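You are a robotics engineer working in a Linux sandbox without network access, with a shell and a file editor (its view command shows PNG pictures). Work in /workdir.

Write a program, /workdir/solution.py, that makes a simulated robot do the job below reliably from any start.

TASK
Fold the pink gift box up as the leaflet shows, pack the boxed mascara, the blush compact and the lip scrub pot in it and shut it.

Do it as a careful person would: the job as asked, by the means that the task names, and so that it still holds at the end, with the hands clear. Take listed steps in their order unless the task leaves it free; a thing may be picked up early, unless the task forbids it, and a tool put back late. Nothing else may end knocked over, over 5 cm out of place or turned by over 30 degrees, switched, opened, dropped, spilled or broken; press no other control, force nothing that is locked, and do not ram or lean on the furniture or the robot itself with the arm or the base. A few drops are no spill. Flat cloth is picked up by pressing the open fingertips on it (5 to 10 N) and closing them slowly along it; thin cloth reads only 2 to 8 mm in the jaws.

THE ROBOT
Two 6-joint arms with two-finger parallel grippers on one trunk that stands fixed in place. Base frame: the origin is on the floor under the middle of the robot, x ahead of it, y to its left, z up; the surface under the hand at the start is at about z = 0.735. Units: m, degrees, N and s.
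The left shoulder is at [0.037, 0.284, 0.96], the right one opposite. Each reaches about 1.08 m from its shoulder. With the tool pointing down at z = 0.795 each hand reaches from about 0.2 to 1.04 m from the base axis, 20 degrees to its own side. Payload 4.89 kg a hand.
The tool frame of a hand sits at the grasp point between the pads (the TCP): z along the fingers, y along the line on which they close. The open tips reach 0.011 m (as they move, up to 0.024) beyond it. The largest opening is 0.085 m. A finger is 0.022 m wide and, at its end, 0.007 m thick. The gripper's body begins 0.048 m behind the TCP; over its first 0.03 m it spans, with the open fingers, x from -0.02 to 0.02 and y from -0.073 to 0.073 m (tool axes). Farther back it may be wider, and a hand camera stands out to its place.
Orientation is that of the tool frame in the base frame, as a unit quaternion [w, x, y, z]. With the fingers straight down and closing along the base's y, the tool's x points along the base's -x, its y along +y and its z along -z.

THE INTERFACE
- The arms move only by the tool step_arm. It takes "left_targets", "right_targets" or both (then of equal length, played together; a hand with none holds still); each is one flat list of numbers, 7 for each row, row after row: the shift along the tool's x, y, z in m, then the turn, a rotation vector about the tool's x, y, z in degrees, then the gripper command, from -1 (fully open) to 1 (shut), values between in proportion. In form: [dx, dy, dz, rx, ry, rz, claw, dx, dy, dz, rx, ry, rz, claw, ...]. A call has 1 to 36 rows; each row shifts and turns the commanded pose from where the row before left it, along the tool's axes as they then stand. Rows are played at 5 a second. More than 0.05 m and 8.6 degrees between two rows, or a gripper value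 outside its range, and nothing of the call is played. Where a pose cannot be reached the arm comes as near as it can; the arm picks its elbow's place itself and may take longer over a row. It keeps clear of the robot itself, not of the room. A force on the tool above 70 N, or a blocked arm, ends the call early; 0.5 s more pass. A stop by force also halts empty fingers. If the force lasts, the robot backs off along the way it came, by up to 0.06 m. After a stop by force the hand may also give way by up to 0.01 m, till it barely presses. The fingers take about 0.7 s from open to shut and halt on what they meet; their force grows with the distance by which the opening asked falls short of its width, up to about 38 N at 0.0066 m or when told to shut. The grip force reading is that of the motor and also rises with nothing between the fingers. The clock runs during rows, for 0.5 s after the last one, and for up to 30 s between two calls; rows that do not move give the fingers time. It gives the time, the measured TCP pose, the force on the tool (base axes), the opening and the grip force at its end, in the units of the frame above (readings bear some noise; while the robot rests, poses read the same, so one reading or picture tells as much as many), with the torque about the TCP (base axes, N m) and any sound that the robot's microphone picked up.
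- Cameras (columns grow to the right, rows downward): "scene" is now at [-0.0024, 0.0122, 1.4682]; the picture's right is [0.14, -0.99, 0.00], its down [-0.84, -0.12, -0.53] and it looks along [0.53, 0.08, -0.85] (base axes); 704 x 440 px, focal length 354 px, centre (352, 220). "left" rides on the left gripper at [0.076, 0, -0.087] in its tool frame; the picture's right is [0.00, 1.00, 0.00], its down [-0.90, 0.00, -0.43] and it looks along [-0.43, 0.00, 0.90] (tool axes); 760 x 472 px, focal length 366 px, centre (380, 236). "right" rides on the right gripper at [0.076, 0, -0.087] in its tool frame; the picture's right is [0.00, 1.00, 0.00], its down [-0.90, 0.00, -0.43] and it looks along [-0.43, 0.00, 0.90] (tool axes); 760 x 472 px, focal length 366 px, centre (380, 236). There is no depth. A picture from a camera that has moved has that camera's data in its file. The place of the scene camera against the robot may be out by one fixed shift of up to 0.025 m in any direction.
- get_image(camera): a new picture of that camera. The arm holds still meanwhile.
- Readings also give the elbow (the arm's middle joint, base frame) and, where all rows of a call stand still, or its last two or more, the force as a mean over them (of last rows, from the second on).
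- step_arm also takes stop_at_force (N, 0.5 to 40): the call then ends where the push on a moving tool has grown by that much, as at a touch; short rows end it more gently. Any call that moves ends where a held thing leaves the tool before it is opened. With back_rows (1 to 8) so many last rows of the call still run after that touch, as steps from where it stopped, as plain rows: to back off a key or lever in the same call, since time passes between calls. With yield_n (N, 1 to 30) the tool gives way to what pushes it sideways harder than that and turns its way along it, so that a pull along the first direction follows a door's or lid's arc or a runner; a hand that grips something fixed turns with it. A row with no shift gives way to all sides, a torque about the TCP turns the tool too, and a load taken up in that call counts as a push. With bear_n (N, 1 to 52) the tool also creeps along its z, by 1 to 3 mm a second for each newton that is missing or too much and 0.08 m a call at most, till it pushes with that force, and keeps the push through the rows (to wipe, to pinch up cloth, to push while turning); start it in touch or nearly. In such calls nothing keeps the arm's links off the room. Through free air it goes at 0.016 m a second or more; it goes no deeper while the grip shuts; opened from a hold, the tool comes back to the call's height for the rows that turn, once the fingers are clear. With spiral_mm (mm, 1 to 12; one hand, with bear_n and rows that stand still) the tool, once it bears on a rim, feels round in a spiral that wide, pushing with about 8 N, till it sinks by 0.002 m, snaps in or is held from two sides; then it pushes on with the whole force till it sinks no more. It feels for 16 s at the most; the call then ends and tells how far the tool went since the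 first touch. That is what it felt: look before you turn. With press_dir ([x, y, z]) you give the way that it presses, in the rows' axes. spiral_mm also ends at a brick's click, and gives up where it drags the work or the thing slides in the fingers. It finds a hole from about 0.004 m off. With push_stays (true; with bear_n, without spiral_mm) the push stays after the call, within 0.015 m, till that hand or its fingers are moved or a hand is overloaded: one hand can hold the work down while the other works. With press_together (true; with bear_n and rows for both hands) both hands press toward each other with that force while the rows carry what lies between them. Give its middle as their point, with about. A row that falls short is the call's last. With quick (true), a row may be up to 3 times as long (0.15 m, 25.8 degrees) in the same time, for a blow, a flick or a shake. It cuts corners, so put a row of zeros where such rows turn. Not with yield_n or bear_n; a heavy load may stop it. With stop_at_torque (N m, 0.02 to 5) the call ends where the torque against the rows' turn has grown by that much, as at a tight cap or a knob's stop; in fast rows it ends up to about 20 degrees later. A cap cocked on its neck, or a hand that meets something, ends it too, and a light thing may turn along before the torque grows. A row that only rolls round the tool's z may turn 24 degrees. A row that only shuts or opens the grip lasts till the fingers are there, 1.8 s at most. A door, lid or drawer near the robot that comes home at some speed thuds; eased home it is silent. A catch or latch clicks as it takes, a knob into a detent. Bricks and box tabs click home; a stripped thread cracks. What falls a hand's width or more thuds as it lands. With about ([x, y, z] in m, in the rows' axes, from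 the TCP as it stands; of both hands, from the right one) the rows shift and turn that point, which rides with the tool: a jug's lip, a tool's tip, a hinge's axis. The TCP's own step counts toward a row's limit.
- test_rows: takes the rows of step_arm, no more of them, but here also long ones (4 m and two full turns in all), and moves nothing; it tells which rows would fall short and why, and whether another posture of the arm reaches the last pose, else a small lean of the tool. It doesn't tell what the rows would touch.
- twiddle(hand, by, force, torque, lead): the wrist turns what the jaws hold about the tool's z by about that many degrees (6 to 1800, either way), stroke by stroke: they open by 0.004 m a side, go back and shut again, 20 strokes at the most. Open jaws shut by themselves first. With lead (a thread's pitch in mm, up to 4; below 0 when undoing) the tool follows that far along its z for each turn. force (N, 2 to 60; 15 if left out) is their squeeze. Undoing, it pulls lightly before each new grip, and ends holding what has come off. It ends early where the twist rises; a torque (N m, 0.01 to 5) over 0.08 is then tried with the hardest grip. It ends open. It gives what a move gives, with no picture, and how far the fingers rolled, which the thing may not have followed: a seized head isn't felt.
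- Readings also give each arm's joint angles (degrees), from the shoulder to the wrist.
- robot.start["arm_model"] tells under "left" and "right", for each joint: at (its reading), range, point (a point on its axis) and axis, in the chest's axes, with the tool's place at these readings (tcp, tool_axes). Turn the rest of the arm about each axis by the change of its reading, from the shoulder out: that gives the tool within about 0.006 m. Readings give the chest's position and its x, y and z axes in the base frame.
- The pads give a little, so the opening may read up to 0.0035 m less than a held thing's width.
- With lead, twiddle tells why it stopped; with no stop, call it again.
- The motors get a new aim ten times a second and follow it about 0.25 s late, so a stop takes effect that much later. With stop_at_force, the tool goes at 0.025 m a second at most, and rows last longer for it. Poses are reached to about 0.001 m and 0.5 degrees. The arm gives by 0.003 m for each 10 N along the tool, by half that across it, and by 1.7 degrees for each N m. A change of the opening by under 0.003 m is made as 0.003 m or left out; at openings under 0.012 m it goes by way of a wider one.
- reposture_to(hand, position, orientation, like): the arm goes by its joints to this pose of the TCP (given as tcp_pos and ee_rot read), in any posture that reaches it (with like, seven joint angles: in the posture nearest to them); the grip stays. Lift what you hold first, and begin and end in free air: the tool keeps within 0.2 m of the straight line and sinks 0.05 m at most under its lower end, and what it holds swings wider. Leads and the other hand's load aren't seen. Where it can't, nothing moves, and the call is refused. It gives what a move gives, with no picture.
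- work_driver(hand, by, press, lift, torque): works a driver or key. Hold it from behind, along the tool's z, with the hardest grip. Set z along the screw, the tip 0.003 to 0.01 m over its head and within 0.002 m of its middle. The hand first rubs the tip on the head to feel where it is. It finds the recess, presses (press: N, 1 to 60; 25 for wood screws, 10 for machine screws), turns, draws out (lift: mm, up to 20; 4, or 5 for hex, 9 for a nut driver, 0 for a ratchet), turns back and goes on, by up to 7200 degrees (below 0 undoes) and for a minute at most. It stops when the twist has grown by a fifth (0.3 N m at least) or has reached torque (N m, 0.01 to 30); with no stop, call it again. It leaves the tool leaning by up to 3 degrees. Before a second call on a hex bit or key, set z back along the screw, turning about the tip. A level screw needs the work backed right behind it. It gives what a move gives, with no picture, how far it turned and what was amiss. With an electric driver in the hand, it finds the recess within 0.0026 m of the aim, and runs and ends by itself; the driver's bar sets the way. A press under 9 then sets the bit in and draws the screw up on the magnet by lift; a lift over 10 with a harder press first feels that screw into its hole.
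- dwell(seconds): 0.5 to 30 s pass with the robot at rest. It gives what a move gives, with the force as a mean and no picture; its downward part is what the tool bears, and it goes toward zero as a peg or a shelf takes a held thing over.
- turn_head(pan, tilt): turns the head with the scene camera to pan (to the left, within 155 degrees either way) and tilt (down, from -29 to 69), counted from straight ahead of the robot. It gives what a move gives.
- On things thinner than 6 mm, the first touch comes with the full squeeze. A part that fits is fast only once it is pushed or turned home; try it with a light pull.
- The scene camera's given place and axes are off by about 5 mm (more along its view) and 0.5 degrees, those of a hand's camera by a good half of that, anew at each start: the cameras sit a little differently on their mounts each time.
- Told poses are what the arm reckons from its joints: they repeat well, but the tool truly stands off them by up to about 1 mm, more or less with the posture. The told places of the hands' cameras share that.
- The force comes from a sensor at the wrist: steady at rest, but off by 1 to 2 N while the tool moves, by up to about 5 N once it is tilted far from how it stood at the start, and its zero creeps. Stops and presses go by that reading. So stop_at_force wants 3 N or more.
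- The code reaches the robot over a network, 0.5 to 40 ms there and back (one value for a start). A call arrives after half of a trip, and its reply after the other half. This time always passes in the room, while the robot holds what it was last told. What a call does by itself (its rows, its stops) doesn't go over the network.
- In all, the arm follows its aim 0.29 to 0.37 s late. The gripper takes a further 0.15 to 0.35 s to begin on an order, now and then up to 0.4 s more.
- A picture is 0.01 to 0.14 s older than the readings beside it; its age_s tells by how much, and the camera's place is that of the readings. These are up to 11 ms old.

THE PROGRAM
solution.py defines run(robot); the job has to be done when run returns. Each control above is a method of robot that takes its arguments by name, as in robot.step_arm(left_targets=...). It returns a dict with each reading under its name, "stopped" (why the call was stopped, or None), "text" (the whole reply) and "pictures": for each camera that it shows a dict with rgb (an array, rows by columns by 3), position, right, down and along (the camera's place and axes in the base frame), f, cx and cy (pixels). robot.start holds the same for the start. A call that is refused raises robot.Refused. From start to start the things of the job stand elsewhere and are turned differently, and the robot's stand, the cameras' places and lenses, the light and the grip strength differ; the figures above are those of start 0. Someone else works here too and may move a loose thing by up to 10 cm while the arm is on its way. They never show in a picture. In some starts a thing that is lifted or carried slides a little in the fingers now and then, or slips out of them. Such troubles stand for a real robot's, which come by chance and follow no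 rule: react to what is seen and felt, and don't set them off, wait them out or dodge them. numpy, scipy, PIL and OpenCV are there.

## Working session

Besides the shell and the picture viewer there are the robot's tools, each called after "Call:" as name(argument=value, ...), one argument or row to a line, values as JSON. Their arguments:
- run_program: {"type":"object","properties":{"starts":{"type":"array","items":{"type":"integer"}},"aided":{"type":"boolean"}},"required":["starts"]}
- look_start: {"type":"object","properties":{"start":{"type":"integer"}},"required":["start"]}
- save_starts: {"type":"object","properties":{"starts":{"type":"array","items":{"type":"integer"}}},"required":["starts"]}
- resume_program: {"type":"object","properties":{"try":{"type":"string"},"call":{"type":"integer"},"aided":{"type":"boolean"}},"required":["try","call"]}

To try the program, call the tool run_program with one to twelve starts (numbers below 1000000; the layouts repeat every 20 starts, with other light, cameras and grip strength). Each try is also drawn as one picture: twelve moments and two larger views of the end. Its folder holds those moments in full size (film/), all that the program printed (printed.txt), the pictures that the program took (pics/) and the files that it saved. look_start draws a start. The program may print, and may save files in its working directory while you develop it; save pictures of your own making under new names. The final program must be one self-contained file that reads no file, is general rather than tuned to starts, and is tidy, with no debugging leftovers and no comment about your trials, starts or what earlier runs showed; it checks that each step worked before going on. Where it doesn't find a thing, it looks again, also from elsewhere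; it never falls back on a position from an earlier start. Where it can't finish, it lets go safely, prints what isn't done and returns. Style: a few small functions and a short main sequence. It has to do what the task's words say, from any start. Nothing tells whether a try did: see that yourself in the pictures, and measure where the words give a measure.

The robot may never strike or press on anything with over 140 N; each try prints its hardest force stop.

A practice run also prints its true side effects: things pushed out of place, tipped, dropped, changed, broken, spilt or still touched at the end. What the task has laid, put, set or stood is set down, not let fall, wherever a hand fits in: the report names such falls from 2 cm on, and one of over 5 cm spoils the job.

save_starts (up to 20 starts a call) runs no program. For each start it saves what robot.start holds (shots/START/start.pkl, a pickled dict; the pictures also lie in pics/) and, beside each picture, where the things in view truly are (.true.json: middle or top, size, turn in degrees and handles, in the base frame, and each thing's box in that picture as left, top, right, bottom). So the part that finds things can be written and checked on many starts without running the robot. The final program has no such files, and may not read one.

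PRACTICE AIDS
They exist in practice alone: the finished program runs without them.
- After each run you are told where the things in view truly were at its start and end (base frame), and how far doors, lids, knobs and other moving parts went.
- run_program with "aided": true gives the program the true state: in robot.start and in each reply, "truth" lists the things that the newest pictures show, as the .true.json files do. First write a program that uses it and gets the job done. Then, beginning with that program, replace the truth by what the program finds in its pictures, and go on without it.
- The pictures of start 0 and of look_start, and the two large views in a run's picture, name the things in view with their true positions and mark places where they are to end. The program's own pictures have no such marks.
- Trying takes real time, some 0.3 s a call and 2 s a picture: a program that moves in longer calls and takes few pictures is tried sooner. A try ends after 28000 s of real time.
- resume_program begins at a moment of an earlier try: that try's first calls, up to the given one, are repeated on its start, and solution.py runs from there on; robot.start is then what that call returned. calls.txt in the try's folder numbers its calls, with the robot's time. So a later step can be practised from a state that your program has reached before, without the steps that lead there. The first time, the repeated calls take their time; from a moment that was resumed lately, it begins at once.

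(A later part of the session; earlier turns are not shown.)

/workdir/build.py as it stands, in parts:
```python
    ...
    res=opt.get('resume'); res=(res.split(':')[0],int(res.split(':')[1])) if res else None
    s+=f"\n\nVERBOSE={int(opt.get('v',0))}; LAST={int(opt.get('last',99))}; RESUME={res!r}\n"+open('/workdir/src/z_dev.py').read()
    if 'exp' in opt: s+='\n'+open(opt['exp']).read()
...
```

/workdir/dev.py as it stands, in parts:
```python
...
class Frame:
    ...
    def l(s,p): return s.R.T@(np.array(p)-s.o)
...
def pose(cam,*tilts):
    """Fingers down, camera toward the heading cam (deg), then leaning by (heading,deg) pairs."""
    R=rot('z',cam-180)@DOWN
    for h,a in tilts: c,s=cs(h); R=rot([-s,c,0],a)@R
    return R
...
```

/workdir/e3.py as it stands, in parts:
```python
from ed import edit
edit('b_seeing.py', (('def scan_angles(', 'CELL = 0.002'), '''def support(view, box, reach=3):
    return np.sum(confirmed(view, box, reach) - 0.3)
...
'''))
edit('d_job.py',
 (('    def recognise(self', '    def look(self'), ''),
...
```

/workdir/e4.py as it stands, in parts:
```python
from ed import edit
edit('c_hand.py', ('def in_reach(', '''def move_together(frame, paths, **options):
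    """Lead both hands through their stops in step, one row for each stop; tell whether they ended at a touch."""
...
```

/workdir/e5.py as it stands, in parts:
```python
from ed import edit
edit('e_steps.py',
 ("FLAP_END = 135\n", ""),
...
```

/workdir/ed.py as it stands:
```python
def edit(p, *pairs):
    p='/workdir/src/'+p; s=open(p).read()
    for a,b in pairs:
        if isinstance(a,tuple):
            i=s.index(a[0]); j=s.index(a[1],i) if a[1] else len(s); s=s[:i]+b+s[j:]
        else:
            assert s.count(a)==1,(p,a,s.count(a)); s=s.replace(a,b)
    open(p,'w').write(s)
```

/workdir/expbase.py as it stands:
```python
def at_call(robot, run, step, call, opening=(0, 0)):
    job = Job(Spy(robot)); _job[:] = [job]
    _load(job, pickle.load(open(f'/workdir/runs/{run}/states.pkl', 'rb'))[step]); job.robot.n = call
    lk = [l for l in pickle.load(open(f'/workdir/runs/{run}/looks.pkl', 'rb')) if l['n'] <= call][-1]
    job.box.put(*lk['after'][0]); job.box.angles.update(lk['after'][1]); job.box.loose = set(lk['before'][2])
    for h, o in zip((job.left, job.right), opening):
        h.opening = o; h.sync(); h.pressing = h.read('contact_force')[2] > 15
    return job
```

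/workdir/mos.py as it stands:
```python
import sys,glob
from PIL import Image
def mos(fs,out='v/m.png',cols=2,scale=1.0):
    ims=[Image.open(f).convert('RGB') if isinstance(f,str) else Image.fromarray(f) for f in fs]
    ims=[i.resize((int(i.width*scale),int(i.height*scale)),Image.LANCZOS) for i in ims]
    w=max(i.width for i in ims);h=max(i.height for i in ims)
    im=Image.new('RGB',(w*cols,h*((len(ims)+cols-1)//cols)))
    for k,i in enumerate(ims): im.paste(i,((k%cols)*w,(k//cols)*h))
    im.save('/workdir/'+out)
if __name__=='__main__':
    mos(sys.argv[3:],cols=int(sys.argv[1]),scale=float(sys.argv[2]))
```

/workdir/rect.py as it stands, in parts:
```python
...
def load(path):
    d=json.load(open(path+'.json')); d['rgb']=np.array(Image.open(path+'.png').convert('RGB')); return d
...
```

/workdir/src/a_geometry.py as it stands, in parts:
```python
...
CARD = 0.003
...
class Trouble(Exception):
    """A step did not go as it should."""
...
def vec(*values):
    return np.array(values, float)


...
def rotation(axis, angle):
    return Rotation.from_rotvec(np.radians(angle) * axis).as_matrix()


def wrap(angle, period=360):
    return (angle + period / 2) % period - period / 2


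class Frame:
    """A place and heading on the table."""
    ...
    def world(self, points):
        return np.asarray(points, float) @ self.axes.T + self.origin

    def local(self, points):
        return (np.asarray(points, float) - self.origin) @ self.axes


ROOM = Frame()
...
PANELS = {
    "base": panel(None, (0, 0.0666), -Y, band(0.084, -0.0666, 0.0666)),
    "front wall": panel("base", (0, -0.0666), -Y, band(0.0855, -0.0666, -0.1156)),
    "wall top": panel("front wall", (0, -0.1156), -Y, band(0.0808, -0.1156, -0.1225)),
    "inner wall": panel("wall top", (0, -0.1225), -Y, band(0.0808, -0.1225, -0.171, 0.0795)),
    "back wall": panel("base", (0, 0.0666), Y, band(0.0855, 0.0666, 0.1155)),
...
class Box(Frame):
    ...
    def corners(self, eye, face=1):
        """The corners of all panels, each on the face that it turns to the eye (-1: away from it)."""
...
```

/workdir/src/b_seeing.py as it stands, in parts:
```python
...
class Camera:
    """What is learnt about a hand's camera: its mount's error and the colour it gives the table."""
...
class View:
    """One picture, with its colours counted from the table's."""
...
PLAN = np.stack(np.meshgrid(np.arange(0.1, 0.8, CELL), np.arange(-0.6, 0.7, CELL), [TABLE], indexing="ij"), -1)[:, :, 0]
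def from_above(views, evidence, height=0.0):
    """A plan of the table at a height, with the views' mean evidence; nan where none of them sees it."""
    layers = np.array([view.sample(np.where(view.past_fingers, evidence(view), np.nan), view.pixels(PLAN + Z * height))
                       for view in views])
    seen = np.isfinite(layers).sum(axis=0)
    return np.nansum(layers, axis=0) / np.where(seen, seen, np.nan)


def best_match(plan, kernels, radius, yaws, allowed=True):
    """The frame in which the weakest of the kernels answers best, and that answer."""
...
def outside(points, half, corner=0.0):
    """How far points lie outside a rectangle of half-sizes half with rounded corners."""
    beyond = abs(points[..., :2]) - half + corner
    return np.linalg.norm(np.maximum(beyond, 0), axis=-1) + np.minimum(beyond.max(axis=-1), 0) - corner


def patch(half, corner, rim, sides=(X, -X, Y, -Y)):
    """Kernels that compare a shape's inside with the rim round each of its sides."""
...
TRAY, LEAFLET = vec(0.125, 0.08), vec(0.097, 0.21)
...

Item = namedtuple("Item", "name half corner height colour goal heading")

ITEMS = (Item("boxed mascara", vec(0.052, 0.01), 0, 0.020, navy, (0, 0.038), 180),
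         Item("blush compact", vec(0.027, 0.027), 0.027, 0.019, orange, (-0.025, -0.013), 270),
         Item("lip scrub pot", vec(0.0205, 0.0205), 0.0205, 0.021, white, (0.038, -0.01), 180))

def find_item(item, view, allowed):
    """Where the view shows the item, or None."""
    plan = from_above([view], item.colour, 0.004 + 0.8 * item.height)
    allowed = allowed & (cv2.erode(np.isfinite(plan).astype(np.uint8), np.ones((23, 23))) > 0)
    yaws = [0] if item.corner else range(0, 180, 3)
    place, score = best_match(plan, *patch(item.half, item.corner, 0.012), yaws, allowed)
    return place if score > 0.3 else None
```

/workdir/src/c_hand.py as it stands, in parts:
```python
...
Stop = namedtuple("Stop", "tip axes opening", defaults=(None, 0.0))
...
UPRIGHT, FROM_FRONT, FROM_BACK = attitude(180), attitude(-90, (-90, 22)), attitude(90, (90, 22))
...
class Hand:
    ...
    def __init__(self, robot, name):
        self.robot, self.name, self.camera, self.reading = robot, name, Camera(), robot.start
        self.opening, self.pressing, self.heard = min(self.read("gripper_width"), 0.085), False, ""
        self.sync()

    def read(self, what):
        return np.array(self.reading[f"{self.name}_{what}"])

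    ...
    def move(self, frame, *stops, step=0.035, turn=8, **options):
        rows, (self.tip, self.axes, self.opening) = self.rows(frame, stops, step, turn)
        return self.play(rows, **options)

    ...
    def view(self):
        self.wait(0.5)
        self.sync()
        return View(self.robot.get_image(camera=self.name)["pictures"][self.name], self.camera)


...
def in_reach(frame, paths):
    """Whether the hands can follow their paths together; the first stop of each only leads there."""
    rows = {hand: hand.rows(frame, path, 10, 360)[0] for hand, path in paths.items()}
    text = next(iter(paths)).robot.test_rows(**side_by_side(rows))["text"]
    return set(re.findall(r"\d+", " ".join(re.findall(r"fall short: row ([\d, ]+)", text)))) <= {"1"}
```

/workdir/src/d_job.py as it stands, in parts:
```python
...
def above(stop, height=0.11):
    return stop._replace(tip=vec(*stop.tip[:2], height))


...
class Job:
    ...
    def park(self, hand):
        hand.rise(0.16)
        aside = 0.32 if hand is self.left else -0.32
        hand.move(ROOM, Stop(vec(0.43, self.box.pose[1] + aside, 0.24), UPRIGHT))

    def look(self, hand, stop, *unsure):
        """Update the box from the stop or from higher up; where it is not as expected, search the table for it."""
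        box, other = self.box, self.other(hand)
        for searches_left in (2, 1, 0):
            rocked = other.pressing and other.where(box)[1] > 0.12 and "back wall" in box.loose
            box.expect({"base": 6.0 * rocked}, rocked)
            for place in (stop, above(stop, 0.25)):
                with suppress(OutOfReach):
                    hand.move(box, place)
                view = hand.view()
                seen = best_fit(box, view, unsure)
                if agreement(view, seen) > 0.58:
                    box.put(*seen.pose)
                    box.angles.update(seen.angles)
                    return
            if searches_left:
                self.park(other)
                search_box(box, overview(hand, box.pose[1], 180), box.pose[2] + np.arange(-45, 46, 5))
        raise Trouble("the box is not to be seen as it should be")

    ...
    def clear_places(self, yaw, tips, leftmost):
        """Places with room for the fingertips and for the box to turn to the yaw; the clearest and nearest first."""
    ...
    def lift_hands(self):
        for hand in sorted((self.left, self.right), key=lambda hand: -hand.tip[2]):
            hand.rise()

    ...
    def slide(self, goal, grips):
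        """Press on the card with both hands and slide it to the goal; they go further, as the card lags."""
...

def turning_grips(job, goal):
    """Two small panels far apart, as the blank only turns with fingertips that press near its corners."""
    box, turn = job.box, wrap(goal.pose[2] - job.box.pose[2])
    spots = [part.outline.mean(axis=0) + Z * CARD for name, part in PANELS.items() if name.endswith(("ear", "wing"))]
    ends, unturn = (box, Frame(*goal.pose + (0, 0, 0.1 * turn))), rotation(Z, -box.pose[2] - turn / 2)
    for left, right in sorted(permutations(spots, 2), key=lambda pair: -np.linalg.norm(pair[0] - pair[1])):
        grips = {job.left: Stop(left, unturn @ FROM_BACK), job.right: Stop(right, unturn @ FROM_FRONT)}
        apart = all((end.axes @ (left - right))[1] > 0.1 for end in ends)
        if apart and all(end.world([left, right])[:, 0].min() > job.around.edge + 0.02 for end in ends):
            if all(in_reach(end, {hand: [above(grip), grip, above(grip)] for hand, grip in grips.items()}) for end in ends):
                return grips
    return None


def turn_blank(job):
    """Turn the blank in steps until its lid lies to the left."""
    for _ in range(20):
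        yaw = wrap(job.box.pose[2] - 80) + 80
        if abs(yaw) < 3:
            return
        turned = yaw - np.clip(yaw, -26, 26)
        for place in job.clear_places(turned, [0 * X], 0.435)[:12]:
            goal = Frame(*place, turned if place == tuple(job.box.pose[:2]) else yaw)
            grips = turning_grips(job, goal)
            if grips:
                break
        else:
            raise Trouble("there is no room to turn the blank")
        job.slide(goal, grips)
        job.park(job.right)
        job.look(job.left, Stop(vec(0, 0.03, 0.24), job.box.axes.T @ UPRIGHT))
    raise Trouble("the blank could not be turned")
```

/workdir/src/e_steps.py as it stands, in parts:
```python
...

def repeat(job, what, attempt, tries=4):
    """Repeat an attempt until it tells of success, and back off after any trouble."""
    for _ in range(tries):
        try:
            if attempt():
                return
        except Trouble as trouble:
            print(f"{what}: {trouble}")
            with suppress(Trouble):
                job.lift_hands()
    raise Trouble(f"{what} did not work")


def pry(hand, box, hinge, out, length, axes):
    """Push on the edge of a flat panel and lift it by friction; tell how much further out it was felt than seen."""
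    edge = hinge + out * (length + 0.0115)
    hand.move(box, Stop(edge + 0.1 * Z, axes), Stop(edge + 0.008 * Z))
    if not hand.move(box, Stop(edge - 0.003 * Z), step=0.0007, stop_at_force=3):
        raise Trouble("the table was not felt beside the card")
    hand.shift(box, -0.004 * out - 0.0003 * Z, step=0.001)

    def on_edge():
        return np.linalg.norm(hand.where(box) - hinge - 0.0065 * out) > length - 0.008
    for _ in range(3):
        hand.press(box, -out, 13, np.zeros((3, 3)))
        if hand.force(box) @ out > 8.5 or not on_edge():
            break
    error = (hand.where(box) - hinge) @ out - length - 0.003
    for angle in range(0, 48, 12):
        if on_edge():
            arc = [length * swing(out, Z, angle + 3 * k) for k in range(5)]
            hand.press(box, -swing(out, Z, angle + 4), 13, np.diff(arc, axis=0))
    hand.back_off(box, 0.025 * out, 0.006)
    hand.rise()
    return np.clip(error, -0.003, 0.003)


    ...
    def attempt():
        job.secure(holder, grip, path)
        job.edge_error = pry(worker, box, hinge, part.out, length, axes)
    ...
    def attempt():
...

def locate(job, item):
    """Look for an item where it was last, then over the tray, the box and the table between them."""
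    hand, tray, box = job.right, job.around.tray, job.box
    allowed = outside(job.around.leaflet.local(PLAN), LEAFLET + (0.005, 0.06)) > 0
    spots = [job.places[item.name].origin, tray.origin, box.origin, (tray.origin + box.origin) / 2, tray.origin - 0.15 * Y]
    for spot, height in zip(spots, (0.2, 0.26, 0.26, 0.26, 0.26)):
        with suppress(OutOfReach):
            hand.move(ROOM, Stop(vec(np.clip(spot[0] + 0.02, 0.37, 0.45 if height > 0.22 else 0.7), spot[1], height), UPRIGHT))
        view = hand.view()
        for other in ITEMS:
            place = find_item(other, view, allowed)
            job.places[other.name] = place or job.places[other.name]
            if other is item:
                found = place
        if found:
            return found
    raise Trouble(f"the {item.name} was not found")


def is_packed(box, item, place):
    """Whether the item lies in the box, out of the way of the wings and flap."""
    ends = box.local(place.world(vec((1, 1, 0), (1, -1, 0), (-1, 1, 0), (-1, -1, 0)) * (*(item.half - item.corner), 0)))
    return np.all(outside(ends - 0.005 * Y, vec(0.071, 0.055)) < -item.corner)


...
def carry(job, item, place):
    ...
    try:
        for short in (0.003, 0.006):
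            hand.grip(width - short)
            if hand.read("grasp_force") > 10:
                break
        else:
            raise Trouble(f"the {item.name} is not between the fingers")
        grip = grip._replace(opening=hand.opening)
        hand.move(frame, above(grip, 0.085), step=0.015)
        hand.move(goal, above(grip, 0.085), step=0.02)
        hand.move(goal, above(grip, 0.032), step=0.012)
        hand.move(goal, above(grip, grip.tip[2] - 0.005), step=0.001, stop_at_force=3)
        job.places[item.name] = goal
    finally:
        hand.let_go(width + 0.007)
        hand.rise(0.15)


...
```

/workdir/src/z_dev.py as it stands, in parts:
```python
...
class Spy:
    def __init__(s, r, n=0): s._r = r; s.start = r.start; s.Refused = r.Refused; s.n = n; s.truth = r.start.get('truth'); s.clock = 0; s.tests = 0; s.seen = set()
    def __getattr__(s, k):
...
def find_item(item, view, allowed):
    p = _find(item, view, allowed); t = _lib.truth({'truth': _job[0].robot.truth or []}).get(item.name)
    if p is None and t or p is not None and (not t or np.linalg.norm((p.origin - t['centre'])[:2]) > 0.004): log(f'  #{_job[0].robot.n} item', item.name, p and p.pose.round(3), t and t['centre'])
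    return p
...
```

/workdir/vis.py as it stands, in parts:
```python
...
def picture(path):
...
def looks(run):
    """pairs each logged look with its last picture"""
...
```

View /workdir/runs/066_start9/film.png

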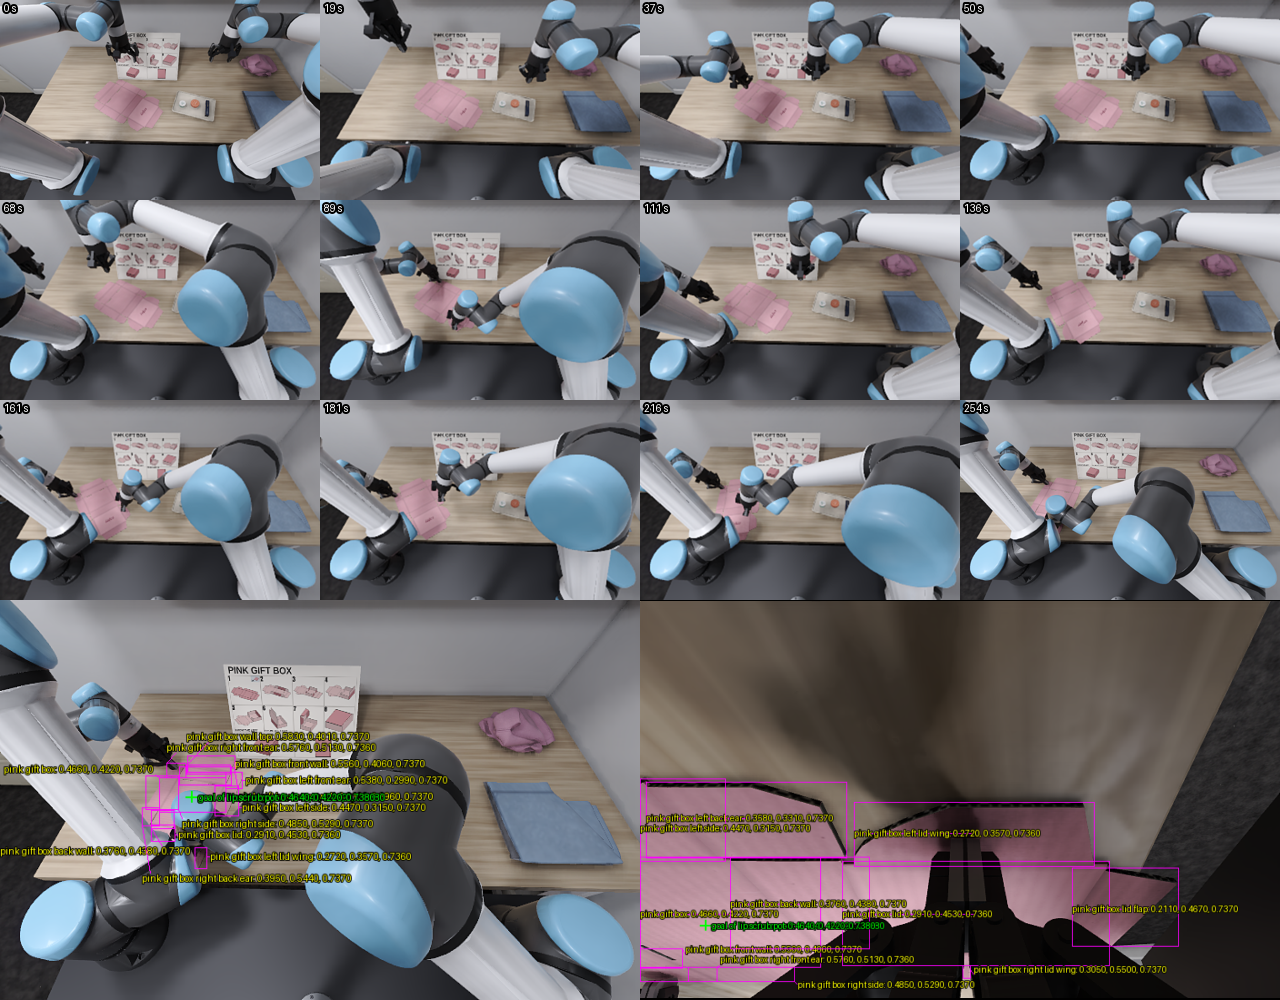

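```bash
cd /workdir; awk '/== 8/,/== 9/' runs/066_start17/log.txt | cut -c1-150 | tail -62; echo; awk '/== 8/,/== 9/' runs/066_start15/log.txt | cut -c1-150 | tail -42
```

```text
      #586 r wait [ 19.9  39.6 219.6] F[ 1.  -0.7 -1. ] w0.0 g16.3 
 #587 994s look r  (0.430,0.182,4.0) a=0.82/377 err(-2.0,-2.1,0.4) BW=42/44 FL=75/79 LBE=90/91 LW=97/98 LID=5/1 RBE=90/90 RW=99/99
      #588 r move [ -41.4 -307.7  199.9] F[0.4 0.3 0.6] w0.0 g15.9 
      #589 r wait [ -41.4 -307.8  199.8] F[0.5 0.4 0.6] w0.0 g16.1 
  #590 item boxed mascara None [0.427, 0.221, 0.748]
  #590 item lip scrub pot [ 0.318 -0.134  0.   ] [0.314, -0.136, 0.749]
      #593 r move [ -61.1 -305.8   40. ] F[ 0.3 -1.  -0.4] w0.0679 g0.0 
      #594 r move [ -60.9 -306.5   11.4] F[ 0.4 -0.8  0.3] w0.0679 g0.1 
      #595 r move [ -60.6 -306.5   11.2] F[ 0.6 -0.3 -0.2] w0.0536 g4.5 
      #596 r move [ -60.8 -306.3   11.5] F[ 0.8 -0.7 -0.2] w0.0536 g19.6 
      #597 r move [ -61.3 -306.6   85.3] F[ 0.9 -1.  -0.6] w0.0536 g19.6 
      #598 r move [-24.9 -13.1  86.1] F[ 0.7 -1.6 -1. ] w0.0536 g19.6 
      #599 r move [-24.7 -13.1  32.9] F[ 0.9 -0.3 -0.2] w0.0536 g19.5 
      #600 r move [-24.6 -12.8   9.5] F[ 0.3 -1.7  0.7] w0.0536 g19.3 
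      #601 r move [-24.6 -13.    9. ] F[ 0.4 -0.8  0.1] w0.0612 g0.0 
      #602 r move [-24.6 -12.8  54.7] F[ 0.5 -0.7 -0.4] w0.0612 g0.0 
      #603 r move [-24.9 -13.4 109.7] F[ 0.2 -0.6 -0.9] w0.0612 g0.2 
      #604 r move [-25.3 -13.7 149.5] F[ 1.5 -0.3 -0.7] w0.0612 g0.0 
      #605 r move [ -5.1 -15.  199. ] F[ 0.2 -0.3 -0.5] w0.0 g17.3 
      #606 r wait [ -5.3 -15.  199.1] F[ 0.2 -0.5 -0.7] w0.0 g17.1 
  #607 item lip scrub pot [0.392 0.22  0.   ] [0.314, -0.136, 0.749]
      #608 r move [ 19.7  40.1 220.3] F[ 0.1 -0.7 -0.4] w0.0 g16.7 
      #609 r wait [ 19.8  40.  220.3] F[ 0.3 -0.5 -0.4] w0.0 g17.0 
 #610 1040s look r  (0.430,0.182,3.8) a=0.85/343 err(-1.9,-1.8,0.1) BW=41/44 FL=77/79 LBE=90/91 LW=97/98 LID=4/1 RBE=90/90 RW=98/99
      #611 r move [-15.6  38.6 200.4] F[ 0.9 -0.7  0.3] w0.0 g16.7 
      #612 r wait [-15.6  38.6 200.3] F[ 1.1 -0.8  0.3] w0.0 g17.0 
  #613 item lip scrub pot None [0.314, -0.136, 0.749]
      #614 r move [ -48.4 -315.5  259.4] F[ 0.5 -0.7 -0.1] w0.0 g17.2 
      #615 r wait [ -48.1 -315.4  259.6] F[ 0.6 -0.1 -0.8] w0.0 g17.0 
  #616 item boxed mascara None [0.427, 0.221, 0.748]
  #616 item blush compact [0.406 0.174 0.   ] [0.406, 0.169, 0.748]
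      #619 r move [-138.1 -308.4   39.7] F[ 0.4 -0.7 -0.7] w0.0549 g0.1 
      #620 r move [-138.  -308.2   10.8] F[ 0.1 -0.5  0.2] w0.0549 g0.0 
      #621 r move [-138.2 -308.3   11.2] F[ 1.  -0.6 -0.3] w0.0374 g0.0 
      #622 r move [-138.2 -308.3   10.8] F[ 0.9 -0.6 -0.2] w0.0347 g0.1 
      #623 r move [-138.1 -308.4   10.5] F[ 0.4 -0.6 -0.5] w0.0476 g0.0 
      #624 r move [-138.3 -308.5   55.5] F[ 0.8 -0.2 -1. ] w0.0476 g0.0 
      #625 r move [-138.3 -308.4  110. ] F[ 0.5 -0.6 -0.7] w0.0476 g0.1 
      #626 r move [-138.5 -308.4  150. ] F[ 0.9 -0.1 -0.2] w0.0476 g0.0 
      #627 r move [ 18.9  41.1 219.6] F[-0.7 -1.2 -0.6] w0.0 g16.6 
      #628 r wait [ 19.   40.3 219.4] F[ 0.3 -0.8 -0.4] w0.0 g16.9 
 #629 1072s look r  (0.430,0.182,3.8) a=0.85/351 err(-1.9,-1.7,0.2) BW=41/44 FL=78/79 LBE=90/91 LW=98/98 LID=4/1 RBE=89/90 RW=97/99
      #630 r move [ -79.4 -314.   199.9] F[ 0.6  0.1 -0.5] w0.0 g16.7 
      #631 r wait [ -79.2 -313.8  199.8] F[ 0.6 -0.1 -0.8] w0.0 g16.0 
  #632 item boxed mascara None [0.427, 0.221, 0.748]
  #632 item blush compact None [0.406, 0.169, 0.748]
      #635 r move [ -91.9 -280.    40.1] F[ 0.6 -0.4  0. ] w0.0549 g0.0 
      #636 r move [ -92.  -280.3   11.8] F[ 0.5 -1.2 -0.1] w0.0549 g0.0 
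      #637 r move [ -92.  -280.3   11.3] F[ 0.4 -0.3  0.1] w0.0409 g4.2 
      #638 r move [ -92.1 -280.3   11.6] F[ 0.5 -0.4 -0.4] w0.0409 g19.7 
      #639 r move [ -91.5 -280.5   85.1] F[ 0.5 -0.  -1.2] w0.0409 g19.3 
      #640 r move [37.4 -9.4 85.8] F[ 0.6 -0.3  0. ] w0.0409 g18.9 
      #641 r move [37.8 -9.6 32.7] F[ 0.8 -0.6  0.2] w0.0409 g19.4 
      #642 r move [37.7 -9.7 10. ] F[ 0.3 -0.3 -0.2] w0.0409 g19.7 
      #643 r move [37.6 -9.4  9.8] F[ 0.2  0.2 -0.2] w0.0483 g0.2 
      #644 r move [38.  -9.8 54.7] F[ 0.3 -1.  -1.3] w0.0483 g0.1 
      #645 r move [ 37.6  -9.7 110.3] F[ 0.6 -1.  -0.7] w0.0483 g0.1 
      #646 r move [ 37.4  -9.9 150. ] F[ 1.4 -0.4 -0.5] w0.0483 g0.1 
      #647 r move [ 57.4 -11.6 199.9] F[ 1.1 -0.8 -0.3] w0.0 g17.0 
      #648 r wait [ 57.4 -11.6 199.9] F[ 1.2 -0.5 -0.7] w0.0 g17.5 
  #649 item blush compact [0.404 0.164 0.   ] [0.406, 0.169, 0.748]
== 9 shutting the lid #649 1108s real 1467s

      #521 r move [-25.4 -13.7 110.3] F[ 0.8  0.4 -0.2] w0.0612 g0.1 
      #522 r move [-25.4 -13.7 150.4] F[ 0.6  0.3 -0.2] w0.0612 g0.1 
      #523 r move [ -4.4 -13.8 200.8] F[ 0.7  0.2 -0.1] w0.0 g28.9 
      #524 r wait [ -4.4 -13.8 200.6] F[0.6 0.2 0. ] w0.0 g28.9 
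  #525 item blush compact [0.494 0.162 0.   ] [0.493, 0.166, 0.748]
      #526 r move [ 19.6  39.6 219.3] F[0.6 0.3 0.2] w0.0 g29.3 
      #527 r wait [ 19.7  39.9 219.7] F[0.7 0.4 0.3] w0.0 g28.4 
 #528 945s look r  (0.517,0.181,1.1) a=0.83/351 err(-0.6,-2.1,0.1) BW=42/44 FL=77/79 LBE=86/91 LW=98/98 LID=4/1 RBE=90/91 RW=98/99
      #529 r move [  15.5 -286.8  199.9] F[0.8 0.6 0.2] w0.0 g28.8 
      #530 r wait [  15.5 -286.7  199.8] F[0.7 0.5 0.4] w0.0 g29.4 
  #531 item boxed mascara None [0.519, 0.218, 0.748]
  #531 item blush compact None [0.493, 0.166, 0.748]
      #534 r move [  -6.8 -285.2   39.8] F[0.4 0.2 0.8] w0.0552 g0.0 
      #535 r move [  -6.6 -285.    11.5] F[0.5 0.5 0.6] w0.0552 g0.1 
      #536 r move [  -6.7 -285.4   11.4] F[0.8 0.3 0.4] w0.0384 g0.1 
      #537 r move [  -6.7 -285.4   11. ] F[0.7 0.4 0.3] w0.0352 g0.0 
      #538 r move [  -6.5 -285.3   10.9] F[0.6 0.3 0.3] w0.0484 g0.1 
      #539 r move [  -7.1 -285.4   56. ] F[ 0.6  0.2 -0.3] w0.0484 g0.0 
      #540 r move [  -6.5 -284.7  110.2] F[ 0.6  0.2 -0.1] w0.0484 g0.0 
      #541 r move [  -7.  -284.7  150.1] F[0.8 0.2 0.1] w0.0484 g0.0 
      #542 r move [ 20.7  41.1 218.7] F[0.7 0.5 0.1] w0.0 g27.9 
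      #543 r wait [ 20.7  41.  218.4] F[0.5 0.2 0.2] w0.0 g27.5 
 #544 971s look r  (0.518,0.181,1.1) a=0.83/361 err(-0.4,-2.1,0.2) BW=42/44 FL=78/79 LBE=86/91 LW=98/98 LID=3/1 RBE=90/91 RW=98/99
      #545 r move [  13.3 -285.1  200.3] F[0.6 0.4 0.5] w0.0 g27.2 
      #546 r wait [  13.3 -284.6  200.2] F[0.8 0.6 0.3] w0.0 g27.9 
  #547 item boxed mascara None [0.519, 0.218, 0.748]
  #547 item blush compact None [0.493, 0.166, 0.748]
      #550 r move [ -24.6 -346.4   39.7] F[0.7 0.1 0.6] w0.0552 g0.1 
      #551 r move [ -24.1 -346.    11.2] F[0.7 0.2 0.2] w0.0552 g0.2 
      #552 r move [ -24.1 -346.1   10.7] F[0.5 0.3 0. ] w0.0408 g17.0 
      #553 r move [ -24.4 -346.2   85.1] F[ 0.5  0.4 -0.4] w0.0408 g17.1 
      #554 r move [ 36.9 -10.4  85.4] F[ 0.7 -0.  -0.1] w0.0408 g17.0 
      #555 r move [37.  -9.9 33. ] F[0.8 0.3 0.2] w0.0408 g17.7 
      #556 r move [37.3 -9.7  9. ] F[0.4 0.3 1. ] w0.0408 g17.5 
      #557 r move [37.3 -9.6  9.4] F[0.3 0.3 0.8] w0.0484 g0.0 
      #558 r move [37.1 -9.4 53.8] F[0.6 0.5 0.2] w0.0484 g0.1 
      #559 r move [ 36.7  -9.9 110.2] F[ 0.6  0.2 -0.2] w0.0484 g0.1 
      #560 r move [ 36.5  -9.8 150.2] F[ 0.3  0.4 -0.1] w0.0484 g0.1 
      #561 r move [ 57.6 -11.4 199.8] F[ 0.5  0.2 -0.2] w0.0 g28.9 
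      #562 r wait [ 57.6 -11.4 199.7] F[ 0.6  0.4 -0.2] w0.0 g28.4 
  #563 item blush compact [0.492 0.16  0.   ] [0.493, 0.165, 0.748]
== 9 shutting the lid #563 1007s real 1352s
```

```bash
cd /workdir; python - <<'E'
import pickle,glob
d=pickle.load(open(sorted(glob.glob('shots/*/start.pkl'))[0],'rb'))
print(d.keys()); 
import pprint; pprint.pprint(d['arm_model']['left'] if isinstance(d['arm_model']['left'],dict) else d['arm_model'],width=200,compact=True)
E
```

```text
dict_keys(['stopped', 'text', 'clock', 'left_tcp_pos', 'left_ee_rot', 'left_contact_force', 'left_moment', 'left_gripper_width', 'left_grasp_force', 'left_joint angles', 'left_elbow', 'right_tcp_pos', 'right_ee_rot', 'right_contact_force', 'right_moment', 'right_gripper_width', 'right_grasp_force', 'right_joint angles', 'right_elbow', 'chest position', 'chest axes', 'head pan, tilt', 'pictures', 'arm_model'])
{'at': [9.65, 3.82, 0.0, 108.53, 112.37, 89.96, 9.62],
 'axis': [[0.0, 0.0, -1.0], [0.1677, 0.9858, 0.0], [0.0, 0.0, 0.0], [0.1677, 0.9858, 0.0], [-0.1677, -0.9858, 0.0], [0.9858, -0.1677, 0.0004], [-0.0003, 0.0008, 1.0]],
 'point': [[0.06, 0.42, 0.0], [0.0369, 0.284, 0.0], [0.0369, 0.284, 0.0], [0.0867, 0.4083, 0.4241], [0.4442, 0.3475, 0.275], [0.4229, 0.2223, 0.275], [0.5215, 0.2055, 0.175]],
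 'range': [[-170.0, 170.0], [-95.0, 112.0], [0.0, 0.0], [2.0, 164.0], [-66.0, 273.0], [-170.0, 170.0], [-175.0, 175.0]],
 'slides': [False, False, False, False, False, False, False],
 'tcp': [0.5215, 0.2054, 0.033],
 'tool_axes': [[-1.0, 0.0006, -0.0003], [0.0006, 1.0, -0.0008], [0.0003, -0.0008, -1.0]]}
```

```bash
cd /workdir; cat t6.py | head -40; cat vis.py | head -40; ls runs/066_start17/pics | tail -24; cat runs/066_start17/pics/$(ls runs/066_start17/pics | grep json | tail -1) | head -c 900; tail -5 runs/066_start17/calls.txt
```

```text
import os; os.environ['OMP_NUM_THREADS']='1'; os.environ['OPENBLAS_NUM_THREADS']='1'
from vis import *
import vis, lib
from multiprocessing import Pool
SH=dict(lib.SHORT); SH.update({'flap':'FL','left wing':'LW','right wing':'RW'})
def one(l):
    t=lib.truth({'truth':l['truth']}); u=l['unsure']
    if SH[u[0]] not in t: return None
    pic,v,b=setup(l,l['last']); b.expect({'base':6.0*bool(l['after'][1]['base'])},bool(l['after'][1]['base']))
    b=best_fit(b,v,u)
    return l['run'][:3]+'_'+l['run'][9:],l['n'],SH[u[0]],round(t[SH[u[0]]]),round(sum(l['after'][1][k]-t[SH[k]] for k in u)),round(sum(b.angles[k]-t[SH[k]] for k in u)),round(float(agreement(v,b)),2)
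if __name__=='__main__':
    L=[]
    for run in sys.argv[1:]:
        for l in look_pics(run):
            if l['files'] and l['unsure']: l['run']=run; L.append(l)
    R=[r for r in Pool(2).map(one,L) if r]; print(len(R))
    print([r for r in R if abs(r[5])>7 or len(r[2])==2 and r[2]=='BW' and r[3]>48 or r[2]=='FL' and r[3]>60])
import pickle,numpy as np,cv2,sys,time,glob
for f in sorted(glob.glob('/workdir/src/[ab]_*.py')): exec(open(f).read())
from dev import true_frame
from mos import mos
def draw(pic,view,box,reach=4):
    im=pic['rgb'].copy(); e,p,o=outline_points(view,box); d=pink_edges(view,p,o,reach)
    for q,k in zip(p,d):
        cv2.circle(im,tuple(np.int32(q*16)),20,(0,255,0) if abs(k)<1.5 else (255,160,0) if np.isfinite(k) else (255,0,0),-1,cv2.LINE_AA,4)
    return im
import json
from PIL import Image
def picture(path):
    j=json.load(open(path[:-4]+'.json')); j['rgb']=np.array(Image.open(path).convert('RGB')); return j
def looks(run):
    """pairs each logged look with its last picture"""
    L=pickle.load(open(f'/workdir/runs/{run}/looks.pkl','rb')); return L
def look_pics(run):
    """each look with the pictures that it took (first one first)"""
    L=looks(run); fs=sorted(glob.glob(f'/workdir/runs/{run}/pics/*.png'),key=lambda f:int(f.split('/')[-1].split('_')[0])); fs=[f for f in fs if 'scene' not in f]
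    pos=[np.array(json.load(open(f[:-4]+'.json'))['position']) for f in fs]; k=0
    for l in L:
        l['files']=[]
        for j in range(k,len(fs)):
            if l['hand'] in fs[j] and l['eye'] is not None and np.linalg.norm(pos[j]-l['eye'])<1e-6:
                l['files']=[f for f in fs[max(k,j-3):j+1] if l['hand'] in f]; l['last']=fs[j]; k=j+1; break
    return L
def setup(l,f):
    cam=Camera(); cam.mount=l['mount']; cam.table_colour=l['colour']; pic=picture(f)
    b=Box(*l['before'][0],l['before'][1]); b.loose=set(l['before'][2]); return pic,View(pic,cam),b
def drawc(pic,view,box):
    im=pic['rgb'].copy(); e,p,o=outline_points(view,box); d=pink_edges(view,p,o,6); inner=p-5*o
    shown=((view.sample(view.light,inner)>0.3)|(view.sample(view.pink,inner)>0.1))&(view.sample(view.past_fingers,p)>0)
    for q,k,s in zip(p,d,shown): cv2.circle(im,tuple(np.int32(q*16)),26,(80,80,255) if not s else (0,255,0) if abs(k)<3 else (255,0,0),-1,cv2.LINE_AA,4)
    return im
641_right.json
641_right.png
644_right.json
644_right.png
647_right.json
647_right.png
664_right.json
664_right.png
667_right.json
667_right.png
671_right.json
671_right.png
674_right.json
674_right.png
687_right.json
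687_right.png
690_right.json
690_right.png
708_right.json
708_right.png
711_right.json
711_right.png
734_right.json
734_right.png
{"position": [0.3694, 0.2209, 1.0634], "right": [-0.0634, 0.9979, -0.0012], "down": [0.9033, 0.0578, 0.4252], "along": [0.4245, 0.0258, -0.905], "f": 365.7, "cx": 380.0, "cy": 236.0, "age_s": 0.051}670 1177.7 s step_arm
671 1179.1 s step_arm
672 1182.2 s step_arm
673 1183.2 s dwell
674 1183.2 s get_image
```

```bash
cd /workdir; cat > t8.py <<'E'
import os; os.environ['OMP_NUM_THREADS']='1'; os.environ['OPENBLAS_NUM_THREADS']='1'
from vis import *
import re, lib
from multiprocessing import Pool
def pack_pics(run):
    S=pickle.load(open(f'runs/{run}/states.pkl','rb'))
    if 8 not in S or 9 not in S: return []
    calls=[l.split() for l in open(f'runs/{run}/calls.txt')]; imgs=[int(c[0]) for c in calls if c[-1]=='get_image' and c[0].isdigit()]
    fs=sorted(glob.glob(f'runs/{run}/pics/*.png'),key=lambda f:int(f.split('/')[-1].split('_')[0])); fs=fs[-len(imgs):]
    looks_={l['n'] for l in looks(run)}
    return [(run,n,f,S[8],S[9]) for n,f in zip(imgs,fs) if S[8]['n']<n<=S[9]['n'] and n not in looks_]
def one(a):
    run,n,f,s8,s9=a; cam=Camera(); cam.mount,cam.table_colour=s8['hands'][1][4:]; v=View(picture(f),cam); out=[]
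    leaflet=Frame(*s8['around'][1]); tray=Frame(*s8['around'][0]); box=Frame(*s9['box'][0])
    for item in ITEMS:
        allowed=outside(leaflet.local(PLAN),LEAFLET+(0.005,0.06))>0
        plan=from_above([v],item.colour,0.004+0.8*item.height)
        allowed=allowed&(cv2.erode(np.isfinite(plan).astype(np.uint8),np.ones((23,23)))>0)
        p,sc=best_match(plan,*patch(item.half,item.corner,0.012),[0] if item.corner else range(0,180,3),allowed)
        w='goal' if np.linalg.norm(box.local(p.origin)[:2]-item.goal)<0.012 else 'tray' if outside(tray.local(p.origin),TRAY)<0 else 'OTHER'
        out.append((item.name[-3:],w,round(float(sc),2),run[:3]+'_'+run[9:],n,f.split('/')[-1],p.pose[:2].round(2).tolist()))
    return out
if __name__=='__main__':
    A=[a for r in sys.argv[1:] for a in pack_pics(r)]
    R=[x for o in Pool(2).map(one,A) for x in o]; pickle.dump(R,open('t8.pkl','wb'))
    for k in ('ara','act','pot'):
        for w in ('tray','goal','OTHER'):
            s=sorted(r[2] for r in R if r[0]==k and r[1]==w and r[2]>0.1); print(k,w,len(s),s if w=='OTHER' else s[:14]+['..']+s[-3:])
    print([r for r in R if r[1]=='OTHER' and r[2]>0.2])
E
time python t8.py $(ls runs | grep -E "^06[36]_")
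```

```text
ara tray 18 [0.24, 0.58, 0.59, 0.59, 0.6, 0.6, 0.6, 0.61, 0.61, 0.61, 0.61, 0.61, 0.62, 0.62, '..', 0.62, 0.62, 0.63]
ara goal 50 [0.49, 0.5, 0.51, 0.53, 0.53, 0.55, 0.56, 0.58, 0.58, 0.58, 0.59, 0.6, 0.6, 0.61, '..', 0.66, 0.66, 0.66]
ara OTHER 16 [0.11, 0.12, 0.13, 0.14, 0.15, 0.16, 0.16, 0.17, 0.17, 0.21, 0.21, 0.21, 0.29, 0.29, 0.31, 0.31]
act tray 34 [0.5, 0.52, 0.53, 0.55, 0.57, 0.58, 0.58, 0.58, 0.61, 0.61, 0.61, 0.61, 0.62, 0.62, '..', 0.69, 0.7, 0.71]
act goal 35 [0.34, 0.35, 0.37, 0.39, 0.41, 0.41, 0.42, 0.43, 0.44, 0.46, 0.47, 0.49, 0.5, 0.5, '..', 0.61, 0.62, 0.67]
act OTHER 0 []
pot tray 56 [0.12, 0.33, 0.41, 0.42, 0.42, 0.45, 0.46, 0.49, 0.49, 0.5, 0.51, 0.51, 0.53, 0.53, '..', 0.69, 0.69, 0.7]
pot goal 16 [0.68, 0.69, 0.77, 0.77, 0.81, 0.83, 0.84, 0.84, 0.85, 0.85, 1.0, 1.02, 1.02, 1.03, '..', 1.03, 1.08, 1.08]
pot OTHER 13 [0.12, 0.13, 0.16, 0.17, 0.18, 0.19, 0.2, 0.2, 0.21, 0.21, 0.26, 0.29, 0.3]
[('ara', 'OTHER', 0.21, '063_5', 561, '616_right.png', [0.53, -0.49]), ('ara', 'OTHER', 0.31, '063_6', 477, '530_right.png', [0.47, -0.59]), ('ara', 'OTHER', 0.29, '063_6', 499, '553_right.png', [0.47, -0.59]), ('pot', 'OTHER', 0.26, '066_11', 565, '621_right.png', [0.39, 0.16]), ('ara', 'OTHER', 0.21, '066_12', 546, '601_right.png', [0.51, -0.53]), ('pot', 'OTHER', 0.21, '066_12', 562, '618_right.png', [0.4, 0.24]), ('pot', 'OTHER', 0.29, '066_14', 532, '587_right.png', [0.43, 0.23]), ('pot', 'OTHER', 0.3, '066_17', 607, '664_right.png', [0.39, 0.22]), ('ara', 'OTHER', 0.21, '066_4', 602, '659_right.png', [0.55, -0.48]), ('pot', 'OTHER', 0.21, '066_4', 618, '675_right.png', [0.46, 0.24]), ('ara', 'OTHER', 0.31, '066_6', 493, '546_right.png', [0.45, -0.59]), ('ara', 'OTHER', 0.29, '066_6', 515, '569_right.png', [0.48, -0.59])]
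real	3m14.319s
user	6m17.636s
sys	0m2.856s
```

```bash
cd /workdir; ls runs/063_start5; cat runs/063_start5/printed.txt; awk '/== 8/,/== 9/' runs/063_start5/log.txt | cut -c1-170 | head -48; grep -l "thud" runs/*/log.txt
```

```text
calls.txt
film
film.png
log.txt
looks.pkl
pics
printed.txt
solution.py
states.pkl
packing the boxed mascara: stopped in row 5 (right hand): the held thing left the tool; the commanded pose is now the measured one
== 8 packing #496 861s real 1385s
      #497 r move [ 19.9  40.3 219.7] F[ 0.1  0.1 -0.9] w0.0 g21.4 
      #498 r wait [ 19.9  40.4 219.7] F[ 0.2  0.2 -0.9] w0.0 g21.2 
 #499 864s look r  (0.493,0.201,0.7) a=0.82/383 err(-0.1,0.7,0.5) BW=39/44 FL=80/81 LBE=87/90 LW=91/98 LID=6/0 RBE=89/89 RW=96/97
      #500 r move [  30.8 -370.4  200. ] F[ 0.2  0.5 -1.1] w0.0 g20.9 
      #501 r wait [  30.6 -370.2  200. ] F[-0.1  0.5 -1.3] w0.0 g21.5 
      #505 r move [  87.  -346.4   39.3] F[-0.2  0.5 -0.5] w0.034 g0.1 
      #506 r move [  86.7 -346.2   10.8] F[-0.2  0.1 -0.7] w0.034 g0.0 
      #507 r move [  86.8 -346.3   10.5] F[ 0.2 -0.2 -0.4] w0.02 g16.1 
   #508 ! stopped in row 5 (right hand): the held thing left the tool; the commanded pose is now the measured one
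      #508 r move [  87.2 -346.7   84.9] F[-0.1  0.7 -1.3] w0.0164 g0.1 
      #509 r move [  87.1 -346.6   85.3] F[ 0.   0.5 -1.6] w0.0272 g0.1 
      #510 r move [  87.2 -346.3  129.6] F[ 0.3 -0.  -1.1] w0.0272 g0.1 
      #511 r move [  87.1 -346.6  149.5] F[ 0.5 -0.1 -1.3] w0.0272 g0.0 
      #512 r move [ 19.   39.4 220.1] F[-0.1  0.8 -1. ] w0.0 g22.6 
      #513 r wait [ 19.8  39.3 219.9] F[-0.1  0.6 -1.5] w0.0 g22.3 
 #514 890s look r  (0.493,0.201,0.3) a=0.82/369 err(-0.1,0.7,0.1) BW=37/44 FL=77/81 LBE=87/90 LW=90/98 LID=8/0 RBE=88/89 RW=96/97
      #515 r move [ 108.3 -346.3  201.2] F[-0.1 -0.2 -1.5] w0.0 g22.2 
      #516 r wait [ 108.1 -345.9  201.1] F[ 0.8 -0.3 -1.5] w0.0 g22.3 
  #517 item blush compact [ 0.516 -0.158  0.   ] [0.507, -0.158, 0.748]
  #517 item lip scrub pot None [0.444, -0.205, 0.749]
      #520 r move [  87.6 -345.7   40. ] F[-0.3  0.4 -0.9] w0.0336 g0.0 
      #521 r move [  87.7 -345.7   11.3] F[ 0.8 -0.  -0.8] w0.0336 g0.1 
      #522 r move [  87.5 -345.7   11.3] F[ 0.2  0.3 -0.3] w0.02 g18.6 
      #523 r move [  87.2 -345.5   85. ] F[ 0.5  0.5 -1.7] w0.02 g18.1 
      #524 r move [ 0.3 38.  86. ] F[ 0.3  0.5 -1.7] w0.02 g18.3 
      #525 r move [ 0.5 37.6 33.4] F[ 0.4  0.2 -0.7] w0.02 g18.5 
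      #526 r move [ 0.5 37.8 10.2] F[0.2 0.4 0.1] w0.02 g17.9 
      #527 r move [ 0.5 37.8 10.6] F[ 0.6  0.5 -0.9] w0.0272 g0.1 
      #528 r move [ 0.4 36.8 54.6] F[ 0.6  0.1 -1.8] w0.0272 g0.0 
      #529 r move [  0.2  37.3 109.5] F[ 1.  -0.4 -1.5] w0.0272 g0.0 
      #530 r move [  0.5  37.6 149.9] F[ 1.2  0.3 -2. ] w0.0272 g0.1 
      #531 r move [ 20.   38.4 200.1] F[ 0.2  0.2 -1. ] w0.0 g21.2 
      #532 r wait [ 20.   38.4 200. ] F[ 0.2 -0.3 -1. ] w0.0 g21.2 
  #533 item blush compact None [0.507, -0.158, 0.748]
  #533 item lip scrub pot None [0.444, -0.205, 0.749]
      #534 r move [ 20.   40.3 220. ] F[ 0.1  0.5 -1.5] w0.0 g21.3 
      #535 r wait [ 20.1  40.2 220.2] F[ 0.2  0.5 -1.7] w0.0 g21.6 
 #536 932s look r  (0.493,0.201,0.4) a=0.85/343 err(0.4,0.5,0.2) BW=36/44 FL=76/81 LBE=87/90 LW=90/98 LID=10/0 RBE=89/89 RW=96/97
      #537 r move [  40.1 -359.4  199.3] F[ 0.4  0.4 -1.5] w0.0 g21.2 
      #538 r wait [  40.1 -359.   199.1] F[ 1.2  0.5 -1.6] w0.0 g21.5 
  #539 item boxed mascara None [0.495, 0.239, 0.748]
  #539 item lip scrub pot [ 0.45  -0.202  0.   ] [0.444, -0.205, 0.749]
      #542 r move [  12.6 -359.7   39.2] F[ 1.2 -0.  -0.5] w0.068 g0.0 
      #543 r move [  13.2 -359.5   11.1] F[ 0.2  0.6 -1.1] w0.068 g0.0 
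      #544 r move [  12.8 -359.7   11. ] F[ 0.2  0.4 -1.8] w0.0532 g18.1 
      #545 r move [  12.9 -359.7   85.1] F[ 0.2  1.4 -1.1] w0.0524 g26.5 
      #546 r move [-24.9 -13.8  84. ] F[ 0.7 -0.2 -1.8] w0.0524 g27.1 
```

```bash
cd /workdir; cat > e6.py <<'E'
from ed import edit
edit('c_hand.py',
 ('''        self.opening, self.pressing, self.heard = min''', '''        self.base = vec(*robot.start["arm_model"][name]["point"][0][:2])
        self.opening, self.pressing, self.heard = min'''))
edit('z_dev.py', ("s.start = r.start;", "s.start = {'arm_model': {'left': {'point': [[.06, .42]]}, 'right': {'point': [[.06, -.42]]}}, **r.start};"),
 ("if p is None and t or p is not None and", "if p is not None and"), ("> 0.004): log", "> 0.008): log"))
edit('b_seeing.py',
 ('"name half corner height colour goal heading"', '"name half corner height colour least_score goal heading"'),
 ("navy, (0, 0.038)", "navy, 0.42, (0, 0.038)"), ("orange, (-0.025", "orange, 0.25, (-0.025"), ("white, (0.038", "white, 0.38, (0.038"),
 ("score > 0.3 else None", "score > item.least_score else None"))
edit('d_job.py',
 ('''    def look(self, hand, stop, *unsure):''', '''    def repeat(self, what, attempt, tries=4):
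        """Repeat an attempt until it tells of success, and back off after any trouble."""
        for _ in range(tries):
            try:
                if attempt():
                    return
            except Trouble as trouble:
                print(f"{what}: {trouble}")
                with suppress(Trouble):
                    self.lift_hands()
        raise Trouble(f"{what} did not work")

    def look(self, hand, stop, *unsure):'''))
s=open('src/d_job.py').read(); i=s.index('def turning_grips')
s=s[:i]+'''def turning_grips(job, goal):
    """Two small panels far apart, as the blank only turns with fingertips that press near its corners."""
    box, turn = job.box, wrap(goal.pose[2] - job.box.pose[2])
    spots = [part.outline.mean(axis=0) + Z * CARD for name, part in PANELS.items() if name.endswith(("ear", "wing"))]
    ends, unturn = (box, Frame(*goal.pose + (0, 0, 0.1 * turn))), rotation(Z, -box.pose[2] - turn / 2)

    def roomy(left, right):
        on_table = min(left[0], right[0]) > job.around.edge + 0.02
        return on_table and left[1] - right[1] > 0.1 and np.linalg.norm(right[:2] - job.left.base) > 0.3
    for left, right in sorted(permutations(spots, 2), key=lambda pair: -np.linalg.norm(pair[0] - pair[1])):
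        grips = {job.left: Stop(left, unturn @ FROM_BACK), job.right: Stop(right, unturn @ FROM_FRONT)}
        paths = {hand: [above(grip), grip, above(grip)] for hand, grip in grips.items()}
        if all(roomy(*end.world([left, right])) for end in ends) and all(in_reach(end, paths) for end in ends):
            return grips
    return None


def turn_step(job):
    """Turn the blank a little, or slide it to where it can be turned; tell whether its lid lies to the left."""
    box = job.box
    job.park(job.right)
    job.look(job.left, Stop(vec(0, 0.03, 0.24), box.axes.T @ UPRIGHT))
    yaw = wrap(box.pose[2] - 80) + 80
    if abs(yaw) < 3:
        return True
    turned = yaw - np.clip(yaw, -26, 26)
    for place in job.clear_places(turned, [0 * X], 0.435)[:12]:
        goal = Frame(*place, turned if place == tuple(box.pose[:2]) else yaw)
        grips = turning_grips(job, goal)
        if grips:
            job.slide(goal, grips)
            return False
    raise Trouble("there is no room to turn the blank")


def turn_blank(job):
    job.repeat("turning the blank", lambda: turn_step(job), 20)
'''
open('src/d_job.py','w').write(s)
s=open('src/e_steps.py').read(); i=s.index('def repeat('); j=s.index('def pry(')
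s=(s[:i]+s[j:]).replace('repeat(job, ','job.repeat(')
open('src/e_steps.py','w').write(s)
edit('e_steps.py',
 (('def locate(job, item):','def is_packed'), '''def spot_items(job, view):
    """The places of the items that the view shows; none can lie on the leaflet or where another is."""
    allowed, places = outside(job.around.leaflet.local(PLAN), LEAFLET + (0.005, 0.06)) > 0, {}
    for item in ITEMS:
        place = find_item(item, view, allowed)
        if place:
            places[item.name] = place
            allowed &= outside(place.local(PLAN), item.half, item.corner) > 0.005
    return places


def locate(job, item):
    """Look for an item where it was last, then over the tray, the box and the table round them."""
    hand, tray, box = job.right, job.around.tray, job.box
    spots = [job.places[item.name].origin, tray.origin, box.origin, (tray.origin + box.origin) / 2, tray.origin - 0.15 * Y]
    for spot, height in zip(spots, (0.2, 0.26, 0.26, 0.26, 0.26)):
        with suppress(OutOfReach):
            hand.move(ROOM, Stop(vec(np.clip(spot[0] + 0.02, 0.37, 0.45 if height > 0.22 else 0.7), spot[1], height), UPRIGHT))
        seen = spot_items(job, hand.view())
        job.places.update(seen)
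        if item.name in seen:
            return seen[item.name]
    raise Trouble(f"the {item.name} was not found")


'''),
 ("hand.move(frame, above(grip, 0.085), step=0.015)", "hand.move(frame, above(grip, 0.075), step=0.015)"),
 ("hand.move(goal, above(grip, 0.085), step=0.02)", "hand.move(goal, above(grip, 0.075), step=0.02)"),
)
E
python e6.py; grep -n "def is_packed" -B6 -A3 src/e_steps.py; python build.py dev v=1 resume=066_start9:1
```

```text
329-        job.places.update(seen)
330-        if item.name in seen:
331-            return seen[item.name]
332-    raise Trouble(f"the {item.name} was not found")
333-
334-
335:def is_packed(box, item, place):
336-    """Whether the item lies in the box, out of the way of the wings and flap."""
337-    ends = box.local(place.world(vec((1, 1, 0), (1, -1, 0), (-1, 1, 0), (-1, -1, 0)) * (*(item.half - item.corner), 0)))
338-    return np.all(outside(ends - 0.005 * Y, vec(0.071, 0.055)) < -item.corner)
resume at call 46
1365 lines
```

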